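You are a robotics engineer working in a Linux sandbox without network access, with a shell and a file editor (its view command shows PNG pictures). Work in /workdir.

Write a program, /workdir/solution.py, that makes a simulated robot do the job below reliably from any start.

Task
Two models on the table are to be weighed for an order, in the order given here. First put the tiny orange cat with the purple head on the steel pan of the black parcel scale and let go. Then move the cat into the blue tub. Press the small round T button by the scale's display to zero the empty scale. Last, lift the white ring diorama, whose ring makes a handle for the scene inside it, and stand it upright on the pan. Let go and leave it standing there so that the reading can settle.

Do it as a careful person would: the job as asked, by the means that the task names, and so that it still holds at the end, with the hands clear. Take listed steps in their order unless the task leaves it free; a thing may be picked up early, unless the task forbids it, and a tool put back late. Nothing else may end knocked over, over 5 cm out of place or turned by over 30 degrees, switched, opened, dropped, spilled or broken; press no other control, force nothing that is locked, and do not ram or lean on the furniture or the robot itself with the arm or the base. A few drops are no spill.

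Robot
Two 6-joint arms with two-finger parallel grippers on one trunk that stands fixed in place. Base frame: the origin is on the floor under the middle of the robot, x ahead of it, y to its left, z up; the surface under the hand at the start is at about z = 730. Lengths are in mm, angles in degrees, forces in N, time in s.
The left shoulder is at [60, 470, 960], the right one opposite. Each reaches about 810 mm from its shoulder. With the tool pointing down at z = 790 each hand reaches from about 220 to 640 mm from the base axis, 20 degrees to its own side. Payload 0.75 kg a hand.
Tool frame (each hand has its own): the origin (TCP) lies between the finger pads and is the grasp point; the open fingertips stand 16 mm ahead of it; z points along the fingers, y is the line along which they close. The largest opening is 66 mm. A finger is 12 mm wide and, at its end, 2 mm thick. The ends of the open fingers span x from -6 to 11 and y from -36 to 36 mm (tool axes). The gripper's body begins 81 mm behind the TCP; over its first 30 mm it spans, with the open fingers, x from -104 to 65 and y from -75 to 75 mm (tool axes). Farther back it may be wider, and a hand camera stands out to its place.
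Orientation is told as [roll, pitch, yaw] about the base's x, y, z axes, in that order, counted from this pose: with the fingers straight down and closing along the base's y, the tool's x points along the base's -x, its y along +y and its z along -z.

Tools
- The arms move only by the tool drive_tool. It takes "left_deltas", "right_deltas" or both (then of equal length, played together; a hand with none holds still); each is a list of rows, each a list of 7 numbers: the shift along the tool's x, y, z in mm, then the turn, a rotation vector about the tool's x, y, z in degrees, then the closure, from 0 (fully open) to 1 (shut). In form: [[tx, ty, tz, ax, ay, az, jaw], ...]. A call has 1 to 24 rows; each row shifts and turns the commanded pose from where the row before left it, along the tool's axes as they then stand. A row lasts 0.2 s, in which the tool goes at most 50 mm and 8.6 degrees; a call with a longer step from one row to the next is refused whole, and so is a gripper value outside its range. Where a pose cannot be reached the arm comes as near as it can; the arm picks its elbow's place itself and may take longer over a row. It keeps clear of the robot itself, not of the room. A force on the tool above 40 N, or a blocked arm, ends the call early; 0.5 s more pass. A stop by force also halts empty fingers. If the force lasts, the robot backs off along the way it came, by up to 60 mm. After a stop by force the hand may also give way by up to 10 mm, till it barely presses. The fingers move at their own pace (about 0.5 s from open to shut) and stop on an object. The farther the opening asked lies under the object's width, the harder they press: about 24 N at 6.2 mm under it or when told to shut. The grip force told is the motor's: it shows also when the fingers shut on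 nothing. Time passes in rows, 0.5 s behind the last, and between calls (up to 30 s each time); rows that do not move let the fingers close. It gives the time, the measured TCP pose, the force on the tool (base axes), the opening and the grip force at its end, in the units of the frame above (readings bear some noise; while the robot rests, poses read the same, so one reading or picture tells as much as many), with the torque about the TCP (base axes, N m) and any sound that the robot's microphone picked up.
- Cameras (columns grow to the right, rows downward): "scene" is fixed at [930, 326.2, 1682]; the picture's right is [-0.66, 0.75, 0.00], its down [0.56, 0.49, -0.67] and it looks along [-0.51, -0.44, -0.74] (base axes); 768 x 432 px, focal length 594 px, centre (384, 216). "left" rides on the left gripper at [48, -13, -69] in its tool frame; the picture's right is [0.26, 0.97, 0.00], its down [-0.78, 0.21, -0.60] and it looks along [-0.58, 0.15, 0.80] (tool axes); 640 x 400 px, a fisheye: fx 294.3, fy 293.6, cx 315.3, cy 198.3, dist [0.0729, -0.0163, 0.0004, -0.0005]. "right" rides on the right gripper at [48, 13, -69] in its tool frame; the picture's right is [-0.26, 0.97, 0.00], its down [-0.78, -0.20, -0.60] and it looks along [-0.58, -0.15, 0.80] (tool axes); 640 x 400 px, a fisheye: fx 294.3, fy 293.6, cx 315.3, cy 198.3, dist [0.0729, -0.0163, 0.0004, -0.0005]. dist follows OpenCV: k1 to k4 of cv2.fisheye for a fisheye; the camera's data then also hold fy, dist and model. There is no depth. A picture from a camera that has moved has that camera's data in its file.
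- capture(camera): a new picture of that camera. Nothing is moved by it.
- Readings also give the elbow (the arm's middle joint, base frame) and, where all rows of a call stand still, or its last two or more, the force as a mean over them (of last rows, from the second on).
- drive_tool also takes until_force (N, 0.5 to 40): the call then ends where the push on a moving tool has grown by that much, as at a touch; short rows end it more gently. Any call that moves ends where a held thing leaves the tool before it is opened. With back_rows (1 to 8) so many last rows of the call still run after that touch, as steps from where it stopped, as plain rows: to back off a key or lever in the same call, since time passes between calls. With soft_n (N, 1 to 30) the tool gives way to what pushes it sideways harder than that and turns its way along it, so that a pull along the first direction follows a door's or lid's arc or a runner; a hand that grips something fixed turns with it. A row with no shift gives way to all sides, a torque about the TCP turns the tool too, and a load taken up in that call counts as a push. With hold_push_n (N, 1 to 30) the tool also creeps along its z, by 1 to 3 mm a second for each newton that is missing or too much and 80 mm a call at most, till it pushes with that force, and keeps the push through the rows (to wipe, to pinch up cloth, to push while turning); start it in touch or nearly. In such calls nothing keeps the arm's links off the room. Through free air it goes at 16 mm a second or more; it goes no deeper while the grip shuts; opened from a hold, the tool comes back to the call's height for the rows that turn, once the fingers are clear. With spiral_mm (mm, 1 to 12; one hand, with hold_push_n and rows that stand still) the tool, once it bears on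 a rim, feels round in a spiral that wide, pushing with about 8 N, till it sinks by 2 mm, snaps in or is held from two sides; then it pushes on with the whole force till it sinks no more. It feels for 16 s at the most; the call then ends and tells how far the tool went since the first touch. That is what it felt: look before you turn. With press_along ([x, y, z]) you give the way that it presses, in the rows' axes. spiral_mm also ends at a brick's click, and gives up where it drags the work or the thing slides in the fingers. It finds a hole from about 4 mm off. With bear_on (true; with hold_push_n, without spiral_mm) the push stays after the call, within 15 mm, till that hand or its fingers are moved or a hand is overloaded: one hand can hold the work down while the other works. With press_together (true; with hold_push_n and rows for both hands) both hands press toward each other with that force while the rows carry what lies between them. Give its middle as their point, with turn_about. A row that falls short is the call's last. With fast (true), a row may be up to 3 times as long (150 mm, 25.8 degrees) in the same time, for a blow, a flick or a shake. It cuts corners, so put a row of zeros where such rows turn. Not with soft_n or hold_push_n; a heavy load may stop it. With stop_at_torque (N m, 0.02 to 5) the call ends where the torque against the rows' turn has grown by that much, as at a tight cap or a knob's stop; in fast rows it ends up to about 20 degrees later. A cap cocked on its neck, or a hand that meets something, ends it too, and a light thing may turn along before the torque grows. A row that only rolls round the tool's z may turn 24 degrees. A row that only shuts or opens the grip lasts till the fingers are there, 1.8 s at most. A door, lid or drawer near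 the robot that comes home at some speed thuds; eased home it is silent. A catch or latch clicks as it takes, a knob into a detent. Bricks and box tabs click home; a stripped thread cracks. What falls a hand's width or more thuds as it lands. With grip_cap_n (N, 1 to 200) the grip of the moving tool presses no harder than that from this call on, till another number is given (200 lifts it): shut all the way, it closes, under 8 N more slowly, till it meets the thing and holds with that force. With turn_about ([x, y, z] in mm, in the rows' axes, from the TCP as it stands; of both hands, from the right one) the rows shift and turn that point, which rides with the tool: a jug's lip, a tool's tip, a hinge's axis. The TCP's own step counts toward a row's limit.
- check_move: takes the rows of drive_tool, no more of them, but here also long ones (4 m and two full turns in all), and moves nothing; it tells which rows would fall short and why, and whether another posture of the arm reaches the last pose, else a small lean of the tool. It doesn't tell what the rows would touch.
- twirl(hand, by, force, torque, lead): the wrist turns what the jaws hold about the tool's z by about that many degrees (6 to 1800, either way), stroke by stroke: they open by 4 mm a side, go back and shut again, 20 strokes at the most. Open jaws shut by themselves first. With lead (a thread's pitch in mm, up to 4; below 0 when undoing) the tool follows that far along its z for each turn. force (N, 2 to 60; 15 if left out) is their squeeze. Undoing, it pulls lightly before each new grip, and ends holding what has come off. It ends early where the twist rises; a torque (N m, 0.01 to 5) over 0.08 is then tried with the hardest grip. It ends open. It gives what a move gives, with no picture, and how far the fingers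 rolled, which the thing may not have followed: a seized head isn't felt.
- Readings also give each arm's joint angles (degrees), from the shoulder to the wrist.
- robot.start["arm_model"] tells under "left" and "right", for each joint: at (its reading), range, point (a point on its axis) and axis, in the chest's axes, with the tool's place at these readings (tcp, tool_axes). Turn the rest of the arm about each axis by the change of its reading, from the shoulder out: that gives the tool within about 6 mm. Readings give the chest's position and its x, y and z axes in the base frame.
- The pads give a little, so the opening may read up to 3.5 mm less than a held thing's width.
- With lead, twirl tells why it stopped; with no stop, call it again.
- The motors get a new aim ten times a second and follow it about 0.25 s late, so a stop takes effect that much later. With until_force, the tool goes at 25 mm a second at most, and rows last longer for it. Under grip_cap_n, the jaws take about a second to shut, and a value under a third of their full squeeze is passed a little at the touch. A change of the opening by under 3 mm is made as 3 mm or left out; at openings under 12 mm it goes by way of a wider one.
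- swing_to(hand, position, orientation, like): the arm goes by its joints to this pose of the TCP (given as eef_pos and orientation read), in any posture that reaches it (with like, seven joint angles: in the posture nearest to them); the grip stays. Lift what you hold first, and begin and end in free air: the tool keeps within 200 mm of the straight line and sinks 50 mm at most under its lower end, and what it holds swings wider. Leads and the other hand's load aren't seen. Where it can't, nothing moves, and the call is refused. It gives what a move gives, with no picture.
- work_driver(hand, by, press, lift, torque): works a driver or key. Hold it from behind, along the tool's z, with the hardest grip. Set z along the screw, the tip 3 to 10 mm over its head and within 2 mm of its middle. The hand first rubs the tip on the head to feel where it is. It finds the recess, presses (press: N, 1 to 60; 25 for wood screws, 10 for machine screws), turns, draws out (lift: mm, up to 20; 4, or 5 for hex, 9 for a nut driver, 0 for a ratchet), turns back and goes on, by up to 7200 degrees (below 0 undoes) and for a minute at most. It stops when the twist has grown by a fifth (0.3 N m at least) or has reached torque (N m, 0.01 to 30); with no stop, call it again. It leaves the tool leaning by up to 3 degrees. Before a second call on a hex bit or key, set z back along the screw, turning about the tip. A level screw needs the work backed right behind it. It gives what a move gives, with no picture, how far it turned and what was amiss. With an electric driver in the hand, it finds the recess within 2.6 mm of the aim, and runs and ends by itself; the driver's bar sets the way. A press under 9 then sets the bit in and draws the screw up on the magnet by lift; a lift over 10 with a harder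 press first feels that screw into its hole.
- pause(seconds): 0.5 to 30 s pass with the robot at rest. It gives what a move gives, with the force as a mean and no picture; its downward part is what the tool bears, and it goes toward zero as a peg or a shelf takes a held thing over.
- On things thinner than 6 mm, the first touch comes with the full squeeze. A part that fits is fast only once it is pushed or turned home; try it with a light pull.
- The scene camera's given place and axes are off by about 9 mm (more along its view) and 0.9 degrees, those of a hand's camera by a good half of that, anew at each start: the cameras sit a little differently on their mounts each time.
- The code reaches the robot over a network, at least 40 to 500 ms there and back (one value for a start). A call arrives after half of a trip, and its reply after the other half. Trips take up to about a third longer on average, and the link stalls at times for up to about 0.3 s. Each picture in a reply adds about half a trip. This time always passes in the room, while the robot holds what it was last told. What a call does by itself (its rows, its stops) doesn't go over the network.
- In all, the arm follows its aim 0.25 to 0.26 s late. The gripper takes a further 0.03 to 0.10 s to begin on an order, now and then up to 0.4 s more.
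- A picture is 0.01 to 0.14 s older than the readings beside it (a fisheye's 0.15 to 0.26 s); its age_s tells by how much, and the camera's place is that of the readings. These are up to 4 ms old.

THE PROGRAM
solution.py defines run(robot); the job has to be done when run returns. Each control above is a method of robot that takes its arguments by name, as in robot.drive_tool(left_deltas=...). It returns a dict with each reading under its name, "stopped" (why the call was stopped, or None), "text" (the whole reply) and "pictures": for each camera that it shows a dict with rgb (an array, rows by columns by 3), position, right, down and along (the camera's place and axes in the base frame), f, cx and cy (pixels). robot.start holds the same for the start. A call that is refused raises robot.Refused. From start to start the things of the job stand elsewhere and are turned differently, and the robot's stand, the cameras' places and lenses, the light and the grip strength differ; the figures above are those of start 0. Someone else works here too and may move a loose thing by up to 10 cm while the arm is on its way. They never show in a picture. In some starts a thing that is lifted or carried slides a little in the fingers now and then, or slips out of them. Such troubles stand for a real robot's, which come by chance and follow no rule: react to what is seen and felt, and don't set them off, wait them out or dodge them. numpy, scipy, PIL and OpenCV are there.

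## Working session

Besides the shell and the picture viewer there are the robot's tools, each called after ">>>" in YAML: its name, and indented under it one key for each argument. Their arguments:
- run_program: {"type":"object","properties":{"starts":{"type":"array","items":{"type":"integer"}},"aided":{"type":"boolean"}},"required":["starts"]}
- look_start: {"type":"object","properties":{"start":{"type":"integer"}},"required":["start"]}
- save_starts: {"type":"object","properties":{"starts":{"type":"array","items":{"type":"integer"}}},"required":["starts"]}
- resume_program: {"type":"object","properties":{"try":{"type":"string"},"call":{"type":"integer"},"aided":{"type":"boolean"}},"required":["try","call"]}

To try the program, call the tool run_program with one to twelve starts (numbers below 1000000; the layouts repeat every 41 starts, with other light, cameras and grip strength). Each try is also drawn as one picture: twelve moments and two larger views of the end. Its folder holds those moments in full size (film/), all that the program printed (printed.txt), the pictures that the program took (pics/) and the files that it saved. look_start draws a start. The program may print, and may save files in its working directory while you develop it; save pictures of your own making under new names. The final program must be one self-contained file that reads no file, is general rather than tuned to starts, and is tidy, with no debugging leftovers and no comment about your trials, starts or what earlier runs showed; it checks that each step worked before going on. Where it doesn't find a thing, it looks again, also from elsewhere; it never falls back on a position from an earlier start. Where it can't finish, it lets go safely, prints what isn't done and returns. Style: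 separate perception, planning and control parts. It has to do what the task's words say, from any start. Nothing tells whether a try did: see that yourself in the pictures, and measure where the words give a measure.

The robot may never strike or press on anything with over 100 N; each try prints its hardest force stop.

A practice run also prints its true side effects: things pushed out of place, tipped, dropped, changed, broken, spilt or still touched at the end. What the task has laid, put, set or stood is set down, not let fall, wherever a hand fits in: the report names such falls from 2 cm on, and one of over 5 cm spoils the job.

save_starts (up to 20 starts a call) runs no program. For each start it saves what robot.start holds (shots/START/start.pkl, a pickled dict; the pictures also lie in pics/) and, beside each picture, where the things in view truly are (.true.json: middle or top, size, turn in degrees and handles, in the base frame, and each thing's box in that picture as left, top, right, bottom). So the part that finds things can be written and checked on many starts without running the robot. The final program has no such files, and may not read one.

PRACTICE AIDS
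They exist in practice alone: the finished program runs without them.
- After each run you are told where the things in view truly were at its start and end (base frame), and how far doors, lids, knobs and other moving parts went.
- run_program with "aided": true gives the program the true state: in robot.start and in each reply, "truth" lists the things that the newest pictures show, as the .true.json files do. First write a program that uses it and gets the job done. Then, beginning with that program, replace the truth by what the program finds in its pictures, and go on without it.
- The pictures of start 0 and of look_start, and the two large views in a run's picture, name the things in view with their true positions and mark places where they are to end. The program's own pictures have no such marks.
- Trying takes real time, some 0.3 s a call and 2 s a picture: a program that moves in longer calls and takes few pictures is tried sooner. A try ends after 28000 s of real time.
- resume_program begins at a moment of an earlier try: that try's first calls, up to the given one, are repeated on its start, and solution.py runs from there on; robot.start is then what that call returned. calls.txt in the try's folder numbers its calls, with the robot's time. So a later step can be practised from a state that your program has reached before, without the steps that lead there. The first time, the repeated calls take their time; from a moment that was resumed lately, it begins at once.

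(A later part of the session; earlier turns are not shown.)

>>> run_program:
  starts: [169,181,178,158,163,183,164,156,177,173,175,153]

```text
start 169: the program ran to its end; ended at 440 s after 194 calls; force stops 0; side effects: none; picture: runs/025_start169/film.png
truly, at the start (base frame, mm): model cat middle [386.0, 105.0, 750.0], turned -159.0 degrees; parcel scale pan top [438.0, -170.0, 748.0], turned -90.0 degrees; sorting tub middle [701.0, -238.0, 770.0], turned 28.0 degrees; parcel scale tare button middle [334.0, -225.0, 749.0], slid to -0.0 (shut 0.0, open 2.0); ring diorama middle [515.0, 72.0, 829.0], turned 11.0 degrees; model mushroom middle [465.0, 173.0, 761.0], turned -105.0 degrees; model turtle middle [386.0, 192.0, 738.0], turned -121.0 degrees; parcel scale middle [420.0, -170.0, 739.0], turned -90.0 degrees; model penguin middle [385.0, 250.0, 747.0], turned -144.0 degrees; model frog middle [450.0, 240.0, 745.0], turned -142.0 degrees; model crystal middle [495.0, 279.0, 751.0], turned -139.0 degrees; first jointed lizard sixth link middle [610.0, 152.0, 735.0], turned to -14.0 degrees (shut -30.0, open 30.0); second jointed lizard sixth link middle [645.0, 120.0, 735.0], turned to -14.0 degrees (shut -30.0, open 30.0); first jointed lizard fifth link middle [638.0, 164.0, 736.0], turned to -22.0 degrees (shut -30.0, open 30.0); second jointed lizard fifth link middle [672.0, 121.0, 735.0], turned to -22.0 degrees (shut -30.0, open 30.0); first jointed lizard fourth link middle [660.0, 183.0, 736.0], turned to -16.0 degrees (shut -30.0, open 30.0)
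truly, at the end (base frame, mm): model cat middle [648.0, -214.0, 754.0], turned 28.0 degrees; parcel scale pan top [438.0, -170.0, 748.0], turned -90.0 degrees; sorting tub middle [701.0, -238.0, 770.0], turned 28.0 degrees; parcel scale tare button middle [334.0, -225.0, 749.0], slid to -0.0 (shut 0.0, open 2.0); ring diorama middle [443.0, -161.0, 847.0], turned -50.0 degrees; model penguin middle [385.0, 250.0, 747.0], turned -144.0 degrees; model crystal middle [495.0, 279.0, 751.0], turned -139.0 degrees; model frog middle [450.0, 240.0, 745.0], turned -142.0 degrees; model turtle middle [386.0, 192.0, 738.0], turned -121.0 degrees; model mushroom middle [465.0, 173.0, 761.0], turned -105.0 degrees; parcel scale middle [420.0, -170.0, 739.0], turned -90.0 degrees
truly, parts that move: parcel scale tare button slides from 0 (shut) to 2 (open) mm: -0 at the start, -0 to 2 on the way, -0 at the end; first jointed lizard sixth link turns from -30 (shut) to 30 (open) degrees: -14 at the start, -14 to -14 on the way, -14 at the end; second jointed lizard sixth link turns from -30 (shut) to 30 (open) degrees: -14 at the start, -14 to -14 on the way, -14 at the end; first jointed lizard fifth link turns from -30 (shut) to 30 (open) degrees: -22 at the start, -22 to -22 on the way, -22 at the end; second jointed lizard fifth link turns from -30 (shut) to 30 (open) degrees: -22 at the start, -22 to -22 on the way, -22 at the end; first jointed lizard fourth link turns from -30 (shut) to 30 (open) degrees: -16 at the start, -16 to -16 on the way, -16 at the end; second jointed lizard fourth link turns from -30 (shut) to 30 (open) degrees: -16 at the start, -16 to -16 on the way, -16 at the end; first jointed lizard third link turns from -30 (shut) to 30 (open) degrees: 8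 at the start, 8 to 8 on the way, 8 at the end
Trying again: the cat is not where it was
calls 194, pictures 64, t 440, real 974

start 181: the program ran to its end; ended at 610 s after 263 calls; force stops 0; side effects: none; picture: runs/025_start181/film.png
truly, at the start (base frame, mm): model cat middle [324.0, 109.0, 750.0], turned -8.0 degrees; parcel scale pan top [438.0, -220.0, 748.0], turned -90.0 degrees; sorting tub middle [769.0, -293.0, 770.0], turned 159.0 degrees; parcel scale tare button middle [334.0, -275.0, 749.0], slid to -0.0 (shut 0.0, open 2.0); ring diorama middle [395.0, -32.0, 829.0], turned -36.0 degrees; model turtle middle [386.0, 142.0, 738.0], turned -121.0 degrees; model mushroom middle [465.0, 123.0, 761.0], turned -105.0 degrees; model penguin middle [385.0, 200.0, 747.0], turned -144.0 degrees; parcel scale middle [420.0, -220.0, 739.0], turned -90.0 degrees; model frog middle [450.0, 190.0, 745.0], turned -142.0 degrees; model crystal middle [495.0, 229.0, 751.0], turned -139.0 degrees
truly, at the end (base frame, mm): model cat middle [707.0, -340.0, 754.0], turned 55.0 degrees; parcel scale pan top [438.0, -220.0, 748.0], turned -90.0 degrees; sorting tub middle [769.0, -293.0, 770.0], turned 159.0 degrees; parcel scale tare button middle [334.0, -275.0, 749.0], slid to -0.0 (shut 0.0, open 2.0); ring diorama middle [440.0, -217.0, 847.0], turned -69.0 degrees; parcel scale middle [420.0, -220.0, 739.0], turned -90.0 degrees; model penguin middle [385.0, 200.0, 747.0], turned -144.0 degrees; model crystal middle [495.0, 229.0, 751.0], turned -139.0 degrees; model frog middle [450.0, 190.0, 745.0], turned -142.0 degrees; model turtle middle [386.0, 142.0, 738.0], turned -121.0 degrees; model mushroom middle [465.0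, 123.0, 761.0], turned -105.0 degrees
truly, parts that move: parcel scale tare button slides from 0 (shut) to 2 (open) mm: -0 at the start, -0 to 2 on the way, -0 at the end; first jointed lizard sixth link turns from -30 (shut) to 30 (open) degrees: -14 at the start, -14 to -14 on the way, -14 at the end; second jointed lizard sixth link turns from -30 (shut) to 30 (open) degrees: -14 at the start, -14 to -14 on the way, -14 at the end; first jointed lizard fifth link turns from -30 (shut) to 30 (open) degrees: -22 at the start, -22 to -22 on the way, -22 at the end; second jointed lizard fifth link turns from -30 (shut) to 30 (open) degrees: -22 at the start, -22 to -22 on the way, -22 at the end; first jointed lizard fourth link turns from -30 (shut) to 30 (open) degrees: -16 at the start, -16 to -16 on the way, -16 at the end; second jointed lizard fourth link turns from -30 (shut) to 30 (open) degrees: -16 at the start, -16 to -16 on the way, -16 at the end; first jointed lizard third link turns from -30 (shut) to 30 (open) degrees: 8 at the start, 8 to 8 on the way, 8 at the end
Trying again: the cat is not where it was
calls 263, pictures 88, t 610, real 1388

start 178: the program ran to its end; ended at 615 s after 254 calls; force stops 0; side effects: none; picture: runs/025_start178/film.png
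truly, at the start (base frame, mm): model cat middle [426.0, 91.0, 750.0], turned -75.0 degrees; parcel scale pan top [388.0, -170.0, 748.0], turned -90.0 degrees; sorting tub middle [588.0, -261.0, 770.0], turned -2.0 degrees; parcel scale tare button middle [284.0, -225.0, 749.0], slid to -0.0 (shut 0.0, open 2.0); ring diorama middle [395.0, -32.0, 829.0], turned 179.0 degrees; model mushroom middle [415.0, 173.0, 761.0], turned -105.0 degrees; model turtle middle [336.0, 192.0, 738.0], turned -121.0 degrees; model frog middle [400.0, 240.0, 745.0], turned -142.0 degrees; model penguin middle [335.0, 250.0, 747.0], turned -144.0 degrees; parcel scale middle [370.0, -170.0, 739.0], turned -90.0 degrees; first jointed lizard sixth link middle [560.0, 152.0, 735.0], turned to -14.0 degrees (shut -30.0, open 30.0); model crystal middle [445.0, 279.0, 751.0], turned -139.0 degrees; second jointed lizard sixth link middle [595.0, 120.0, 735.0], turned to -14.0 degrees (shut -30.0, open 30.0); first jointed lizard fifth link middle [588.0, 164.0, 736.0], turned to -22.0 degrees (shut -30.0, open 30.0); second jointed lizard fifth link middle [622.0, 121.0, 735.0], turned to -22.0 degrees (shut -30.0, open 30.0); first jointed lizard fourth link middle [610.0, 183.0, 736.0], turned to -16.0 degrees (shut -30.0, open 30.0)
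truly, at the end (base frame, mm): model cat middle [573.0, -262.0, 754.0], turned 79.0 degrees; parcel scale pan top [388.0, -170.0, 748.0], turned -90.0 degrees; sorting tub middle [588.0, -261.0, 770.0], turned -2.0 degrees; parcel scale tare button middle [284.0, -225.0, 749.0], slid to -0.0 (shut 0.0, open 2.0); ring diorama middle [391.0, -171.0, 847.0], turned 79.0 degrees; model crystal middle [445.0, 279.0, 751.0], turned -139.0 degrees; model penguin middle [335.0, 250.0, 747.0], turned -144.0 degrees; model frog middle [400.0, 240.0, 745.0], turned -142.0 degrees; model turtle middle [336.0, 192.0, 738.0], turned -121.0 degrees; model mushroom middle [415.0, 173.0, 761.0], turned -105.0 degrees; parcel scale middle [370.0, -170.0, 739.0], turned -90.0 degrees
truly, parts that move: parcel scale tare button slides from 0 (shut) to 2 (open) mm: -0 at the start, -0 to 2 on the way, -0 at the end; first jointed lizard sixth link turns from -30 (shut) to 30 (open) degrees: -14 at the start, -14 to -14 on the way, -14 at the end; second jointed lizard sixth link turns from -30 (shut) to 30 (open) degrees: -14 at the start, -14 to -14 on the way, -14 at the end; first jointed lizard fifth link turns from -30 (shut) to 30 (open) degrees: -22 at the start, -22 to -22 on the way, -22 at the end; second jointed lizard fifth link turns from -30 (shut) to 30 (open) degrees: -22 at the start, -22 to -22 on the way, -22 at the end; first jointed lizard fourth link turns from -30 (shut) to 30 (open) degrees: -16 at the start, -16 to -16 on the way, -16 at the end; first jointed lizard second link turns from -30 (shut) to 30 (open) degrees: 18 at the start, 18 to 18 on the way, 18 at the end; first jointed lizard third link turns from -30 (shut) to 30 (open) degrees: 8 at the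 start, 8 to 8 on the way, 8 at the end
Trying again: the cat is not in sight from above it
calls 254, pictures 77, t 614, real 1260

start 158: the program ran to its end; ended at 526 s after 223 calls; force stops 0; side effects: none; picture: runs/025_start158/film.png
truly, at the start (base frame, mm): model cat middle [279.0, 262.0, 750.0], turned -14.0 degrees; parcel scale pan top [388.0, -170.0, 748.0], turned -90.0 degrees; sorting tub middle [676.0, -229.0, 770.0], turned 1.0 degrees; parcel scale tare button middle [284.0, -225.0, 749.0], slid to -0.0 (shut 0.0, open 2.0); ring diorama middle [396.0, -21.0, 829.0], turned -1.0 degrees; model mushroom middle [415.0, 173.0, 761.0], turned -105.0 degrees; model turtle middle [336.0, 192.0, 738.0], turned -121.0 degrees; model penguin middle [335.0, 250.0, 747.0], turned -144.0 degrees; model frog middle [400.0, 240.0, 745.0], turned -142.0 degrees; parcel scale middle [370.0, -170.0, 739.0], turned -90.0 degrees; model crystal middle [445.0, 279.0, 751.0], turned -139.0 degrees; first jointed lizard sixth link middle [560.0, 152.0, 735.0], turned to -14.0 degrees (shut -30.0, open 30.0); second jointed lizard sixth link middle [595.0, 120.0, 735.0], turned to -14.0 degrees (shut -30.0, open 30.0); first jointed lizard fifth link middle [588.0, 164.0, 736.0], turned to -22.0 degrees (shut -30.0, open 30.0); second jointed lizard fifth link middle [622.0, 121.0, 735.0], turned to -22.0 degrees (shut -30.0, open 30.0); first jointed lizard fourth link middle [610.0, 183.0, 736.0], turned to -16.0 degrees (shut -30.0, open 30.0)
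truly, at the end (base frame, mm): model cat middle [707.0, -229.0, 754.0], turned -126.0 degrees; parcel scale pan top [388.0, -170.0, 748.0], turned -90.0 degrees; sorting tub middle [676.0, -229.0, 770.0], turned 1.0 degrees; parcel scale tare button middle [284.0, -225.0, 749.0], slid to -0.0 (shut 0.0, open 2.0); ring diorama middle [389.0, -169.0, 847.0], turned -100.0 degrees; model crystal middle [445.0, 279.0, 751.0], turned -139.0 degrees; model penguin middle [335.0, 250.0, 747.0], turned -144.0 degrees; model frog middle [400.0, 240.0, 745.0], turned -142.0 degrees; model turtle middle [336.0, 192.0, 738.0], turned -121.0 degrees; model mushroom middle [415.0, 173.0, 761.0], turned -105.0 degrees; parcel scale middle [370.0, -170.0, 739.0], turned -90.0 degrees
truly, parts that move: parcel scale tare button slides from 0 (shut) to 2 (open) mm: -0 at the start, -0 to 2 on the way, -0 at the end; first jointed lizard sixth link turns from -30 (shut) to 30 (open) degrees: -14 at the start, -14 to -14 on the way, -14 at the end; second jointed lizard sixth link turns from -30 (shut) to 30 (open) degrees: -14 at the start, -14 to -14 on the way, -14 at the end; first jointed lizard fifth link turns from -30 (shut) to 30 (open) degrees: -22 at the start, -22 to -22 on the way, -22 at the end; second jointed lizard fifth link turns from -30 (shut) to 30 (open) degrees: -22 at the start, -22 to -22 on the way, -22 at the end; first jointed lizard fourth link turns from -30 (shut) to 30 (open) degrees: -16 at the start, -16 to -16 on the way, -16 at the end; first jointed lizard second link turns from -30 (shut) to 30 (open) degrees: 18 at the start, 18 to 18 on the way, 18 at the end; first jointed lizard third link turns from -30 (shut) to 30 (open) degrees: 8 at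 the start, 8 to 8 on the way, 8 at the end
calls 223, pictures 72, t 526, real 1118

start 163: the program ran to its end; ended at 417 s after 119 calls; force stops 0; side effects: none; picture: runs/025_start163/film.png
truly, at the start (base frame, mm): model cat middle [279.0, 151.0, 750.0], turned -80.0 degrees; parcel scale pan top [388.0, -220.0, 748.0], turned -90.0 degrees; sorting tub middle [716.0, -324.0, 770.0], turned 145.0 degrees; parcel scale tare button middle [284.0, -275.0, 749.0], slid to -0.0 (shut 0.0, open 2.0); ring diorama middle [465.0, -19.0, 829.0], turned 163.0 degrees; model mushroom middle [415.0, 123.0, 761.0], turned -105.0 degrees; model turtle middle [336.0, 142.0, 738.0], turned -121.0 degrees; model penguin middle [335.0, 200.0, 747.0], turned -144.0 degrees; model frog middle [400.0, 190.0, 745.0], turned -142.0 degrees; parcel scale middle [370.0, -220.0, 739.0], turned -90.0 degrees; model crystal middle [445.0, 229.0, 751.0], turned -139.0 degrees; first jointed lizard sixth link middle [560.0, 102.0, 735.0], turned to -14.0 degrees (shut -30.0, open 30.0); second jointed lizard sixth link middle [595.0, 70.0, 735.0], turned to -14.0 degrees (shut -30.0, open 30.0); first jointed lizard fifth link middle [588.0, 114.0, 736.0], turned to -22.0 degrees (shut -30.0, open 30.0); second jointed lizard fifth link middle [622.0, 71.0, 735.0], turned to -22.0 degrees (shut -30.0, open 30.0); first jointed lizard fourth link middle [610.0, 133.0, 736.0], turned to -16.0 degrees (shut -30.0, open 30.0)
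truly, at the end (base frame, mm): model cat middle [279.0, 151.0, 750.0], turned -80.0 degrees; parcel scale pan top [388.0, -220.0, 748.0], turned -90.0 degrees; sorting tub middle [716.0, -324.0, 770.0], turned 145.0 degrees; parcel scale tare button middle [284.0, -275.0, 749.0], slid to -0.0 (shut 0.0, open 2.0); ring diorama middle [465.0, -19.0, 829.0], turned 163.0 degrees; parcel scale middle [370.0, -220.0, 739.0], turned -90.0 degrees; model crystal middle [445.0, 229.0, 751.0], turned -139.0 degrees; model penguin middle [335.0, 200.0, 747.0], turned -144.0 degrees; model frog middle [400.0, 190.0, 745.0], turned -142.0 degrees; model turtle middle [336.0, 142.0, 738.0], turned -121.0 degrees; model mushroom middle [415.0, 123.0, 761.0], turned -105.0 degrees
truly, parts that move: parcel scale tare button slides from 0 (shut) to 2 (open) mm: -0 at the start, -0 to -0 on the way, -0 at the end; first jointed lizard sixth link turns from -30 (shut) to 30 (open) degrees: -14 at the start, -14 to -14 on the way, -14 at the end; second jointed lizard sixth link turns from -30 (shut) to 30 (open) degrees: -14 at the start, -14 to -14 on the way, -14 at the end; first jointed lizard fifth link turns from -30 (shut) to 30 (open) degrees: -22 at the start, -22 to -22 on the way, -22 at the end; second jointed lizard fifth link turns from -30 (shut) to 30 (open) degrees: -22 at the start, -22 to -22 on the way, -22 at the end; first jointed lizard fourth link turns from -30 (shut) to 30 (open) degrees: -16 at the start, -16 to -16 on the way, -16 at the end; first jointed lizard second link turns from -30 (shut) to 30 (open) degrees: 18 at the start, 18 to 18 on the way, 18 at the end; first jointed lizard third link turns from -30 (shut) to 30 (open) degrees: 8 at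 the start, 8 to 8 on the way, 8 at the end
Not done (the scale can't be found): put the cat on the pan; move the cat into the tub; zero the scale; stand the ring on the pan.
calls 119, pictures 40, t 416, real 798

start 183: the program ran to its end; ended at 434 s after 183 calls; force stops 0; side effects: none; picture: runs/025_start183/film.png
truly, at the start (base frame, mm): model cat middle [359.0, 75.0, 750.0], turned 35.0 degrees; parcel scale pan top [438.0, -170.0, 748.0], turned -90.0 degrees; sorting tub middle [752.0, -291.0, 770.0], turned -118.0 degrees; parcel scale tare button middle [334.0, -225.0, 749.0], slid to -0.0 (shut 0.0, open 2.0); ring diorama middle [538.0, 45.0, 829.0], turned -142.0 degrees; model mushroom middle [465.0, 173.0, 761.0], turned -105.0 degrees; model turtle middle [386.0, 192.0, 738.0], turned -121.0 degrees; model penguin middle [385.0, 250.0, 747.0], turned -144.0 degrees; model frog middle [450.0, 240.0, 745.0], turned -142.0 degrees; model crystal middle [495.0, 279.0, 751.0], turned -139.0 degrees; parcel scale middle [420.0, -170.0, 739.0], turned -90.0 degrees; first jointed lizard sixth link middle [610.0, 152.0, 735.0], turned to -14.0 degrees (shut -30.0, open 30.0); second jointed lizard sixth link middle [645.0, 120.0, 735.0], turned to -14.0 degrees (shut -30.0, open 30.0); first jointed lizard fifth link middle [638.0, 164.0, 736.0], turned to -22.0 degrees (shut -30.0, open 30.0); first jointed lizard fourth link middle [660.0, 183.0, 736.0], turned to -16.0 degrees (shut -30.0, open 30.0); second jointed lizard fifth link middle [672.0, 121.0, 735.0], turned to -22.0 degrees (shut -30.0, open 30.0)
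truly, at the end (base frame, mm): model cat middle [736.0, -268.0, 754.0], turned -84.0 degrees; parcel scale pan top [438.0, -170.0, 748.0], turned -90.0 degrees; sorting tub middle [752.0, -291.0, 770.0], turned -118.0 degrees; parcel scale tare button middle [334.0, -225.0, 749.0], slid to -0.0 (shut 0.0, open 2.0); ring diorama middle [443.0, -168.0, 847.0], turned 121.0 degrees; model penguin middle [385.0, 250.0, 747.0], turned -144.0 degrees; model crystal middle [495.0, 279.0, 751.0], turned -139.0 degrees; model frog middle [450.0, 240.0, 745.0], turned -142.0 degrees; model turtle middle [386.0, 192.0, 738.0], turned -121.0 degrees; model mushroom middle [465.0, 173.0, 761.0], turned -105.0 degrees; parcel scale middle [420.0, -170.0, 739.0], turned -90.0 degrees
truly, parts that move: parcel scale tare button slides from 0 (shut) to 2 (open) mm: -0 at the start, -0 to 2 on the way, -0 at the end; first jointed lizard sixth link turns from -30 (shut) to 30 (open) degrees: -14 at the start, -14 to -14 on the way, -14 at the end; second jointed lizard sixth link turns from -30 (shut) to 30 (open) degrees: -14 at the start, -14 to -14 on the way, -14 at the end; first jointed lizard fifth link turns from -30 (shut) to 30 (open) degrees: -22 at the start, -22 to -22 on the way, -22 at the end; first jointed lizard fourth link turns from -30 (shut) to 30 (open) degrees: -16 at the start, -16 to -16 on the way, -16 at the end; second jointed lizard fifth link turns from -30 (shut) to 30 (open) degrees: -22 at the start, -22 to -22 on the way, -22 at the end; second jointed lizard fourth link turns from -30 (shut) to 30 (open) degrees: -16 at the start, -16 to -16 on the way, -16 at the end; first jointed lizard third link turns from -30 (shut) to 30 (open) degrees: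 8 at the start, 8 to 8 on the way, 8 at the end
Trying again: the cat is not where it was
calls 183, pictures 53, t 434, real 942

start 164: the program ran to its end; ended at 394 s after 180 calls; force stops 0; side effects: none; picture: runs/025_start164/film.png
truly, at the start (base frame, mm): model cat middle [329.0, 164.0, 750.0], turned 49.0 degrees; parcel scale pan top [438.0, -220.0, 748.0], turned -90.0 degrees; sorting tub middle [748.0, -259.0, 770.0], turned -85.0 degrees; parcel scale tare button middle [334.0, -275.0, 749.0], slid to -0.0 (shut 0.0, open 2.0); ring diorama middle [504.0, 32.0, 829.0], turned 4.0 degrees; model mushroom middle [465.0, 123.0, 761.0], turned -105.0 degrees; model turtle middle [386.0, 142.0, 738.0], turned -121.0 degrees; model penguin middle [385.0, 200.0, 747.0], turned -144.0 degrees; model frog middle [450.0, 190.0, 745.0], turned -142.0 degrees; model crystal middle [495.0, 229.0, 751.0], turned -139.0 degrees; parcel scale middle [420.0, -220.0, 739.0], turned -90.0 degrees; first jointed lizard sixth link middle [610.0, 102.0, 735.0], turned to -14.0 degrees (shut -30.0, open 30.0); first jointed lizard fifth link middle [638.0, 114.0, 736.0], turned to -22.0 degrees (shut -30.0, open 30.0); second jointed lizard sixth link middle [645.0, 70.0, 735.0], turned to -14.0 degrees (shut -30.0, open 30.0); first jointed lizard fourth link middle [660.0, 133.0, 736.0], turned to -16.0 degrees (shut -30.0, open 30.0); second jointed lizard fifth link middle [672.0, 71.0, 735.0], turned to -22.0 degrees (shut -30.0, open 30.0)
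truly, at the end (base frame, mm): model cat middle [705.0, -281.0, 754.0], turned 36.0 degrees; parcel scale pan top [438.0, -220.0, 748.0], turned -90.0 degrees; sorting tub middle [748.0, -259.0, 770.0], turned -85.0 degrees; parcel scale tare button middle [334.0, -275.0, 749.0], slid to -0.0 (shut 0.0, open 2.0); ring diorama middle [438.0, -218.0, 847.0], turned -60.0 degrees; parcel scale middle [420.0, -220.0, 739.0], turned -90.0 degrees; model penguin middle [385.0, 200.0, 747.0], turned -144.0 degrees; model crystal middle [495.0, 229.0, 751.0], turned -139.0 degrees; model frog middle [450.0, 190.0, 745.0], turned -142.0 degrees; model turtle middle [386.0, 142.0, 738.0], turned -121.0 degrees; model mushroom middle [465.0, 123.0, 761.0], turned -105.0 degrees
truly, parts that move: parcel scale tare button slides from 0 (shut) to 2 (open) mm: -0 at the start, -0 to 2 on the way, -0 at the end; first jointed lizard sixth link turns from -30 (shut) to 30 (open) degrees: -14 at the start, -14 to -14 on the way, -14 at the end; first jointed lizard fifth link turns from -30 (shut) to 30 (open) degrees: -22 at the start, -22 to -22 on the way, -22 at the end; second jointed lizard sixth link turns from -30 (shut) to 30 (open) degrees: -14 at the start, -14 to -14 on the way, -14 at the end; first jointed lizard fourth link turns from -30 (shut) to 30 (open) degrees: -16 at the start, -16 to -16 on the way, -16 at the end; second jointed lizard fifth link turns from -30 (shut) to 30 (open) degrees: -22 at the start, -22 to -22 on the way, -22 at the end; second jointed lizard fourth link turns from -30 (shut) to 30 (open) degrees: -16 at the start, -16 to -16 on the way, -16 at the end; first jointed lizard second link turns from -30 (shut) to 30 (open) degrees: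 18 at the start, 18 to 18 on the way, 18 at the end
calls 180, pictures 53, t 394, real 876

start 156: the program ran to its end; ended at 468 s after 218 calls; force stops 0; side effects: model cat was let fall 2 cm into its place; picture: runs/025_start156/film.png
truly, at the start (base frame, mm): model cat middle [332.0, 221.0, 750.0], turned 4.0 degrees; parcel scale pan top [438.0, -170.0, 748.0], turned -90.0 degrees; sorting tub middle [771.0, -283.0, 770.0], turned 154.0 degrees; parcel scale tare button middle [334.0, -225.0, 749.0], slid to -0.0 (shut 0.0, open 2.0); ring diorama middle [480.0, 16.0, 829.0], turned 32.0 degrees; model mushroom middle [465.0, 173.0, 761.0], turned -105.0 degrees; model turtle middle [386.0, 192.0, 738.0], turned -121.0 degrees; model penguin middle [385.0, 250.0, 747.0], turned -144.0 degrees; model frog middle [450.0, 240.0, 745.0], turned -142.0 degrees; parcel scale middle [420.0, -170.0, 739.0], turned -90.0 degrees; model crystal middle [495.0, 279.0, 751.0], turned -139.0 degrees; first jointed lizard sixth link middle [610.0, 152.0, 735.0], turned to -14.0 degrees (shut -30.0, open 30.0); second jointed lizard sixth link middle [645.0, 120.0, 735.0], turned to -14.0 degrees (shut -30.0, open 30.0); first jointed lizard fifth link middle [638.0, 164.0, 736.0], turned to -22.0 degrees (shut -30.0, open 30.0); second jointed lizard fifth link middle [672.0, 121.0, 735.0], turned to -22.0 degrees (shut -30.0, open 30.0); first jointed lizard fourth link middle [660.0, 183.0, 736.0], turned to -16.0 degrees (shut -30.0, open 30.0)
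truly, at the end (base frame, mm): model cat middle [701.0, -325.0, 754.0], turned 94.0 degrees; parcel scale pan top [438.0, -170.0, 748.0], turned -90.0 degrees; sorting tub middle [771.0, -283.0, 770.0], turned 154.0 degrees; parcel scale tare button middle [334.0, -225.0, 749.0], slid to -0.0 (shut 0.0, open 2.0); ring diorama middle [442.0, -168.0, 847.0], turned -60.0 degrees; model penguin middle [385.0, 250.0, 747.0], turned -144.0 degrees; model crystal middle [495.0, 279.0, 751.0], turned -139.0 degrees; model frog middle [450.0, 240.0, 745.0], turned -142.0 degrees; model turtle middle [386.0, 192.0, 738.0], turned -121.0 degrees; model mushroom middle [465.0, 173.0, 761.0], turned -105.0 degrees; parcel scale middle [420.0, -170.0, 739.0], turned -90.0 degrees
truly, parts that move: parcel scale tare button slides from 0 (shut) to 2 (open) mm: -0 at the start, -0 to 2 on the way, -0 at the end; first jointed lizard sixth link turns from -30 (shut) to 30 (open) degrees: -14 at the start, -14 to -14 on the way, -14 at the end; second jointed lizard sixth link turns from -30 (shut) to 30 (open) degrees: -14 at the start, -14 to -14 on the way, -14 at the end; first jointed lizard fifth link turns from -30 (shut) to 30 (open) degrees: -22 at the start, -22 to -22 on the way, -22 at the end; second jointed lizard fifth link turns from -30 (shut) to 30 (open) degrees: -22 at the start, -22 to -22 on the way, -22 at the end; first jointed lizard fourth link turns from -30 (shut) to 30 (open) degrees: -16 at the start, -16 to -16 on the way, -16 at the end; first jointed lizard second link turns from -30 (shut) to 30 (open) degrees: 18 at the start, 18 to 18 on the way, 18 at the end; first jointed lizard third link turns from -30 (shut) to 30 (open) degrees: 8 at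 the start, 8 to 8 on the way, 8 at the end
calls 218, pictures 62, t 468, real 1028

start 177: the program ran to its end; ended at 437 s after 173 calls; force stops 0; side effects: none; picture: runs/025_start177/film.png
truly, at the start (base frame, mm): model cat middle [333.0, 2.0, 750.0], turned -144.0 degrees; parcel scale pan top [438.0, -170.0, 748.0], turned -90.0 degrees; sorting tub middle [754.0, -260.0, 770.0], turned -74.0 degrees; parcel scale tare button middle [334.0, -225.0, 749.0], slid to -0.0 (shut 0.0, open 2.0); ring diorama middle [507.0, 39.0, 829.0], turned -40.0 degrees; model mushroom middle [465.0, 173.0, 761.0], turned -105.0 degrees; model turtle middle [386.0, 192.0, 738.0], turned -121.0 degrees; model penguin middle [385.0, 250.0, 747.0], turned -144.0 degrees; model frog middle [450.0, 240.0, 745.0], turned -142.0 degrees; parcel scale middle [420.0, -170.0, 739.0], turned -90.0 degrees; model crystal middle [495.0, 279.0, 751.0], turned -139.0 degrees; second jointed lizard sixth link middle [645.0, 120.0, 735.0], turned to -14.0 degrees (shut -30.0, open 30.0); first jointed lizard fifth link middle [638.0, 164.0, 736.0], turned to -22.0 degrees (shut -30.0, open 30.0); second jointed lizard fifth link middle [672.0, 121.0, 735.0], turned to -22.0 degrees (shut -30.0, open 30.0); first jointed lizard fourth link middle [660.0, 183.0, 736.0], turned to -16.0 degrees (shut -30.0, open 30.0); second jointed lizard fourth link middle [698.0, 131.0, 736.0], turned to -16.0 degrees (shut -30.0, open 30.0)
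truly, at the end (base frame, mm): model cat middle [686.0, -276.0, 754.0], turned 64.0 degrees; parcel scale pan top [438.0, -170.0, 748.0], turned -90.0 degrees; sorting tub middle [754.0, -260.0, 770.0], turned -74.0 degrees; parcel scale tare button middle [334.0, -225.0, 749.0], slid to -0.0 (shut 0.0, open 2.0); ring diorama middle [438.0, -162.0, 847.0], turned -71.0 degrees; model penguin middle [385.0, 250.0, 747.0], turned -144.0 degrees; model crystal middle [495.0, 279.0, 751.0], turned -139.0 degrees; model frog middle [450.0, 240.0, 745.0], turned -142.0 degrees; model turtle middle [386.0, 192.0, 738.0], turned -121.0 degrees; model mushroom middle [465.0, 173.0, 761.0], turned -105.0 degrees; parcel scale middle [420.0, -170.0, 739.0], turned -90.0 degrees
truly, parts that move: parcel scale tare button slides from 0 (shut) to 2 (open) mm: -0 at the start, -0 to 2 on the way, -0 at the end; second jointed lizard sixth link turns from -30 (shut) to 30 (open) degrees: -14 at the start, -14 to -14 on the way, -14 at the end; first jointed lizard fifth link turns from -30 (shut) to 30 (open) degrees: -22 at the start, -22 to -22 on the way, -22 at the end; second jointed lizard fifth link turns from -30 (shut) to 30 (open) degrees: -22 at the start, -22 to -22 on the way, -22 at the end; first jointed lizard fourth link turns from -30 (shut) to 30 (open) degrees: -16 at the start, -16 to -16 on the way, -16 at the end; second jointed lizard fourth link turns from -30 (shut) to 30 (open) degrees: -16 at the start, -16 to -16 on the way, -16 at the end; first jointed lizard second link turns from -30 (shut) to 30 (open) degrees: 18 at the start, 18 to 18 on the way, 18 at the end; first jointed lizard third link turns from -30 (shut) to 30 (open) degrees: 8 at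 the start, 8 to 8 on the way, 8 at the end
calls 173, pictures 46, t 437, real 944

start 173: the program ran to its end; ended at 379 s after 185 calls; force stops 0; side effects: none; picture: runs/025_start173/film.png
truly, at the start (base frame, mm): model cat middle [277.0, 216.0, 750.0], turned -157.0 degrees; parcel scale pan top [388.0, -170.0, 748.0], turned -90.0 degrees; sorting tub middle [675.0, -238.0, 770.0], turned -20.0 degrees; parcel scale tare button middle [284.0, -225.0, 749.0], slid to -0.0 (shut 0.0, open 2.0); ring diorama middle [435.0, 54.0, 829.0], turned -171.0 degrees; model mushroom middle [415.0, 173.0, 761.0], turned -105.0 degrees; model turtle middle [336.0, 192.0, 738.0], turned -121.0 degrees; parcel scale middle [370.0, -170.0, 739.0], turned -90.0 degrees; model frog middle [400.0, 240.0, 745.0], turned -142.0 degrees; model penguin middle [335.0, 250.0, 747.0], turned -144.0 degrees; first jointed lizard sixth link middle [560.0, 152.0, 735.0], turned to -14.0 degrees (shut -30.0, open 30.0); model crystal middle [445.0, 279.0, 751.0], turned -139.0 degrees; second jointed lizard sixth link middle [595.0, 120.0, 735.0], turned to -14.0 degrees (shut -30.0, open 30.0); first jointed lizard fifth link middle [588.0, 164.0, 736.0], turned to -22.0 degrees (shut -30.0, open 30.0); second jointed lizard fifth link middle [622.0, 121.0, 735.0], turned to -22.0 degrees (shut -30.0, open 30.0); first jointed lizard fourth link middle [610.0, 183.0, 736.0], turned to -16.0 degrees (shut -30.0, open 30.0)
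truly, at the end (base frame, mm): model cat middle [709.0, -251.0, 754.0], turned 169.0 degrees; parcel scale pan top [388.0, -170.0, 748.0], turned -90.0 degrees; sorting tub middle [675.0, -238.0, 770.0], turned -20.0 degrees; parcel scale tare button middle [284.0, -225.0, 749.0], slid to -0.0 (shut 0.0, open 2.0); ring diorama middle [388.0, -169.0, 847.0], turned 119.0 degrees; model crystal middle [445.0, 279.0, 751.0], turned -139.0 degrees; model frog middle [400.0, 240.0, 745.0], turned -142.0 degrees; model mushroom middle [415.0, 173.0, 761.0], turned -105.0 degrees; parcel scale middle [370.0, -170.0, 739.0], turned -90.0 degrees
truly, parts that move: parcel scale tare button slides from 0 (shut) to 2 (open) mm: -0 at the start, -0 to 2 on the way, -0 at the end; first jointed lizard sixth link turns from -30 (shut) to 30 (open) degrees: -14 at the start, -14 to -14 on the way, -14 at the end; second jointed lizard sixth link turns from -30 (shut) to 30 (open) degrees: -14 at the start, -14 to -14 on the way, -14 at the end; first jointed lizard fifth link turns from -30 (shut) to 30 (open) degrees: -22 at the start, -22 to -22 on the way, -22 at the end; second jointed lizard fifth link turns from -30 (shut) to 30 (open) degrees: -22 at the start, -22 to -22 on the way, -22 at the end; first jointed lizard fourth link turns from -30 (shut) to 30 (open) degrees: -16 at the start, -16 to -16 on the way, -16 at the end; first jointed lizard second link turns from -30 (shut) to 30 (open) degrees: 18 at the start, 18 to 18 on the way, 18 at the end; first jointed lizard third link turns from -30 (shut) to 30 (open) degrees: 8 at the start, 8 to 8 on the way, 8 at the end
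calls 185, pictures 56, t 379, real 865

start 175: the program ran to its end; ended at 432 s after 195 calls; force stops 0; side effects: none; picture: runs/025_start175/film.png
truly, at the start (base frame, mm): model cat middle [343.0, 131.0, 750.0], turned -30.0 degrees; parcel scale pan top [438.0, -170.0, 748.0], turned -90.0 degrees; sorting tub middle [768.0, -272.0, 770.0], turned -109.0 degrees; parcel scale tare button middle [334.0, -225.0, 749.0], slid to -0.0 (shut 0.0, open 2.0); ring diorama middle [400.0, 37.0, 829.0], turned -5.0 degrees; model mushroom middle [465.0, 173.0, 761.0], turned -105.0 degrees; model turtle middle [386.0, 192.0, 738.0], turned -121.0 degrees; model penguin middle [385.0, 250.0, 747.0], turned -144.0 degrees; parcel scale middle [420.0, -170.0, 739.0], turned -90.0 degrees; model frog middle [450.0, 240.0, 745.0], turned -142.0 degrees; model crystal middle [495.0, 279.0, 751.0], turned -139.0 degrees; first jointed lizard sixth link middle [610.0, 152.0, 735.0], turned to -14.0 degrees (shut -30.0, open 30.0); second jointed lizard sixth link middle [645.0, 120.0, 735.0], turned to -14.0 degrees (shut -30.0, open 30.0); first jointed lizard fifth link middle [638.0, 164.0, 736.0], turned to -22.0 degrees (shut -30.0, open 30.0); second jointed lizard fifth link middle [672.0, 121.0, 735.0], turned to -22.0 degrees (shut -30.0, open 30.0); first jointed lizard fourth link middle [660.0, 183.0, 736.0], turned to -16.0 degrees (shut -30.0, open 30.0)
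truly, at the end (base frame, mm): model cat middle [692.0, -258.0, 754.0], turned 143.0 degrees; parcel scale pan top [438.0, -170.0, 748.0], turned -90.0 degrees; sorting tub middle [763.0, -269.0, 770.0], turned -110.0 degrees; parcel scale tare button middle [334.0, -225.0, 749.0], slid to -0.0 (shut 0.0, open 2.0); ring diorama middle [437.0, -173.0, 847.0], turned -60.0 degrees; model penguin middle [385.0, 250.0, 747.0], turned -144.0 degrees; model crystal middle [495.0, 279.0, 751.0], turned -139.0 degrees; model frog middle [450.0, 240.0, 745.0], turned -142.0 degrees; model turtle middle [386.0, 192.0, 738.0], turned -121.0 degrees; model mushroom middle [465.0, 173.0, 761.0], turned -105.0 degrees; parcel scale middle [420.0, -170.0, 739.0], turned -90.0 degrees
truly, parts that move: parcel scale tare button slides from 0 (shut) to 2 (open) mm: -0 at the start, -0 to 2 on the way, -0 at the end; first jointed lizard sixth link turns from -30 (shut) to 30 (open) degrees: -14 at the start, -14 to -14 on the way, -14 at the end; second jointed lizard sixth link turns from -30 (shut) to 30 (open) degrees: -14 at the start, -14 to -14 on the way, -14 at the end; first jointed lizard fifth link turns from -30 (shut) to 30 (open) degrees: -22 at the start, -22 to -22 on the way, -22 at the end; second jointed lizard fifth link turns from -30 (shut) to 30 (open) degrees: -22 at the start, -22 to -22 on the way, -22 at the end; first jointed lizard fourth link turns from -30 (shut) to 30 (open) degrees: -16 at the start, -16 to -16 on the way, -16 at the end; first jointed lizard second link turns from -30 (shut) to 30 (open) degrees: 18 at the start, 18 to 18 on the way, 18 at the end; first jointed lizard third link turns from -30 (shut) to 30 (open) degrees: 8 at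 the start, 8 to 8 on the way, 8 at the end
calls 195, pictures 59, t 432, real 963

start 153: the program ran to its end; ended at 377 s after 182 calls; force stops 0; side effects: none; picture: runs/025_start153/film.png
truly, at the start (base frame, mm): model cat middle [324.0, 115.0, 750.0], turned 143.0 degrees; parcel scale pan top [438.0, -170.0, 748.0], turned -90.0 degrees; sorting tub middle [754.0, -253.0, 770.0], turned -146.0 degrees; parcel scale tare button middle [334.0, -225.0, 749.0], slid to -0.0 (shut 0.0, open 2.0); ring diorama middle [375.0, -16.0, 829.0], turned 2.0 degrees; model mushroom middle [465.0, 173.0, 761.0], turned -105.0 degrees; model turtle middle [386.0, 192.0, 738.0], turned -121.0 degrees; parcel scale middle [420.0, -170.0, 739.0], turned -90.0 degrees; model penguin middle [385.0, 250.0, 747.0], turned -144.0 degrees; model frog middle [450.0, 240.0, 745.0], turned -142.0 degrees; first jointed lizard sixth link middle [610.0, 152.0, 735.0], turned to -14.0 degrees (shut -30.0, open 30.0); model crystal middle [495.0, 279.0, 751.0], turned -139.0 degrees; second jointed lizard sixth link middle [645.0, 120.0, 735.0], turned to -14.0 degrees (shut -30.0, open 30.0); first jointed lizard fifth link middle [638.0, 164.0, 736.0], turned to -22.0 degrees (shut -30.0, open 30.0); second jointed lizard fifth link middle [672.0, 121.0, 735.0], turned to -22.0 degrees (shut -30.0, open 30.0); first jointed lizard fourth link middle [660.0, 183.0, 736.0], turned to -16.0 degrees (shut -30.0, open 30.0)
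truly, at the end (base frame, mm): model cat middle [688.0, -217.0, 754.0], turned -114.0 degrees; parcel scale pan top [438.0, -170.0, 748.0], turned -90.0 degrees; sorting tub middle [752.0, -253.0, 770.0], turned -146.0 degrees; parcel scale tare button middle [334.0, -225.0, 749.0], slid to -0.0 (shut 0.0, open 2.0); ring diorama middle [443.0, -168.0, 847.0], turned -40.0 degrees; model penguin middle [385.0, 250.0, 747.0], turned -144.0 degrees; model crystal middle [495.0, 279.0, 751.0], turned -139.0 degrees; model frog middle [450.0, 240.0, 745.0], turned -142.0 degrees; model turtle middle [386.0, 192.0, 738.0], turned -121.0 degrees; parcel scale middle [420.0, -170.0, 739.0], turned -90.0 degrees; model mushroom middle [465.0, 173.0, 761.0], turned -105.0 degrees
truly, parts that move: parcel scale tare button slides from 0 (shut) to 2 (open) mm: -0 at the start, -0 to 2 on the way, -0 at the end; first jointed lizard sixth link turns from -30 (shut) to 30 (open) degrees: -14 at the start, -14 to -14 on the way, -14 at the end; second jointed lizard sixth link turns from -30 (shut) to 30 (open) degrees: -14 at the start, -14 to -14 on the way, -14 at the end; first jointed lizard fifth link turns from -30 (shut) to 30 (open) degrees: -22 at the start, -22 to -22 on the way, -22 at the end; second jointed lizard fifth link turns from -30 (shut) to 30 (open) degrees: -22 at the start, -22 to -22 on the way, -22 at the end; first jointed lizard fourth link turns from -30 (shut) to 30 (open) degrees: -16 at the start, -16 to -16 on the way, -16 at the end; first jointed lizard third link turns from -30 (shut) to 30 (open) degrees: 8 at the start, 8 to 8 on the way, 8 at the end; first jointed lizard second link turns from -30 (shut) to 30 (open) degrees: 18 at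 the start, 18 to 18 on the way, 18 at the end
calls 182, pictures 53, t 377, real 848
```

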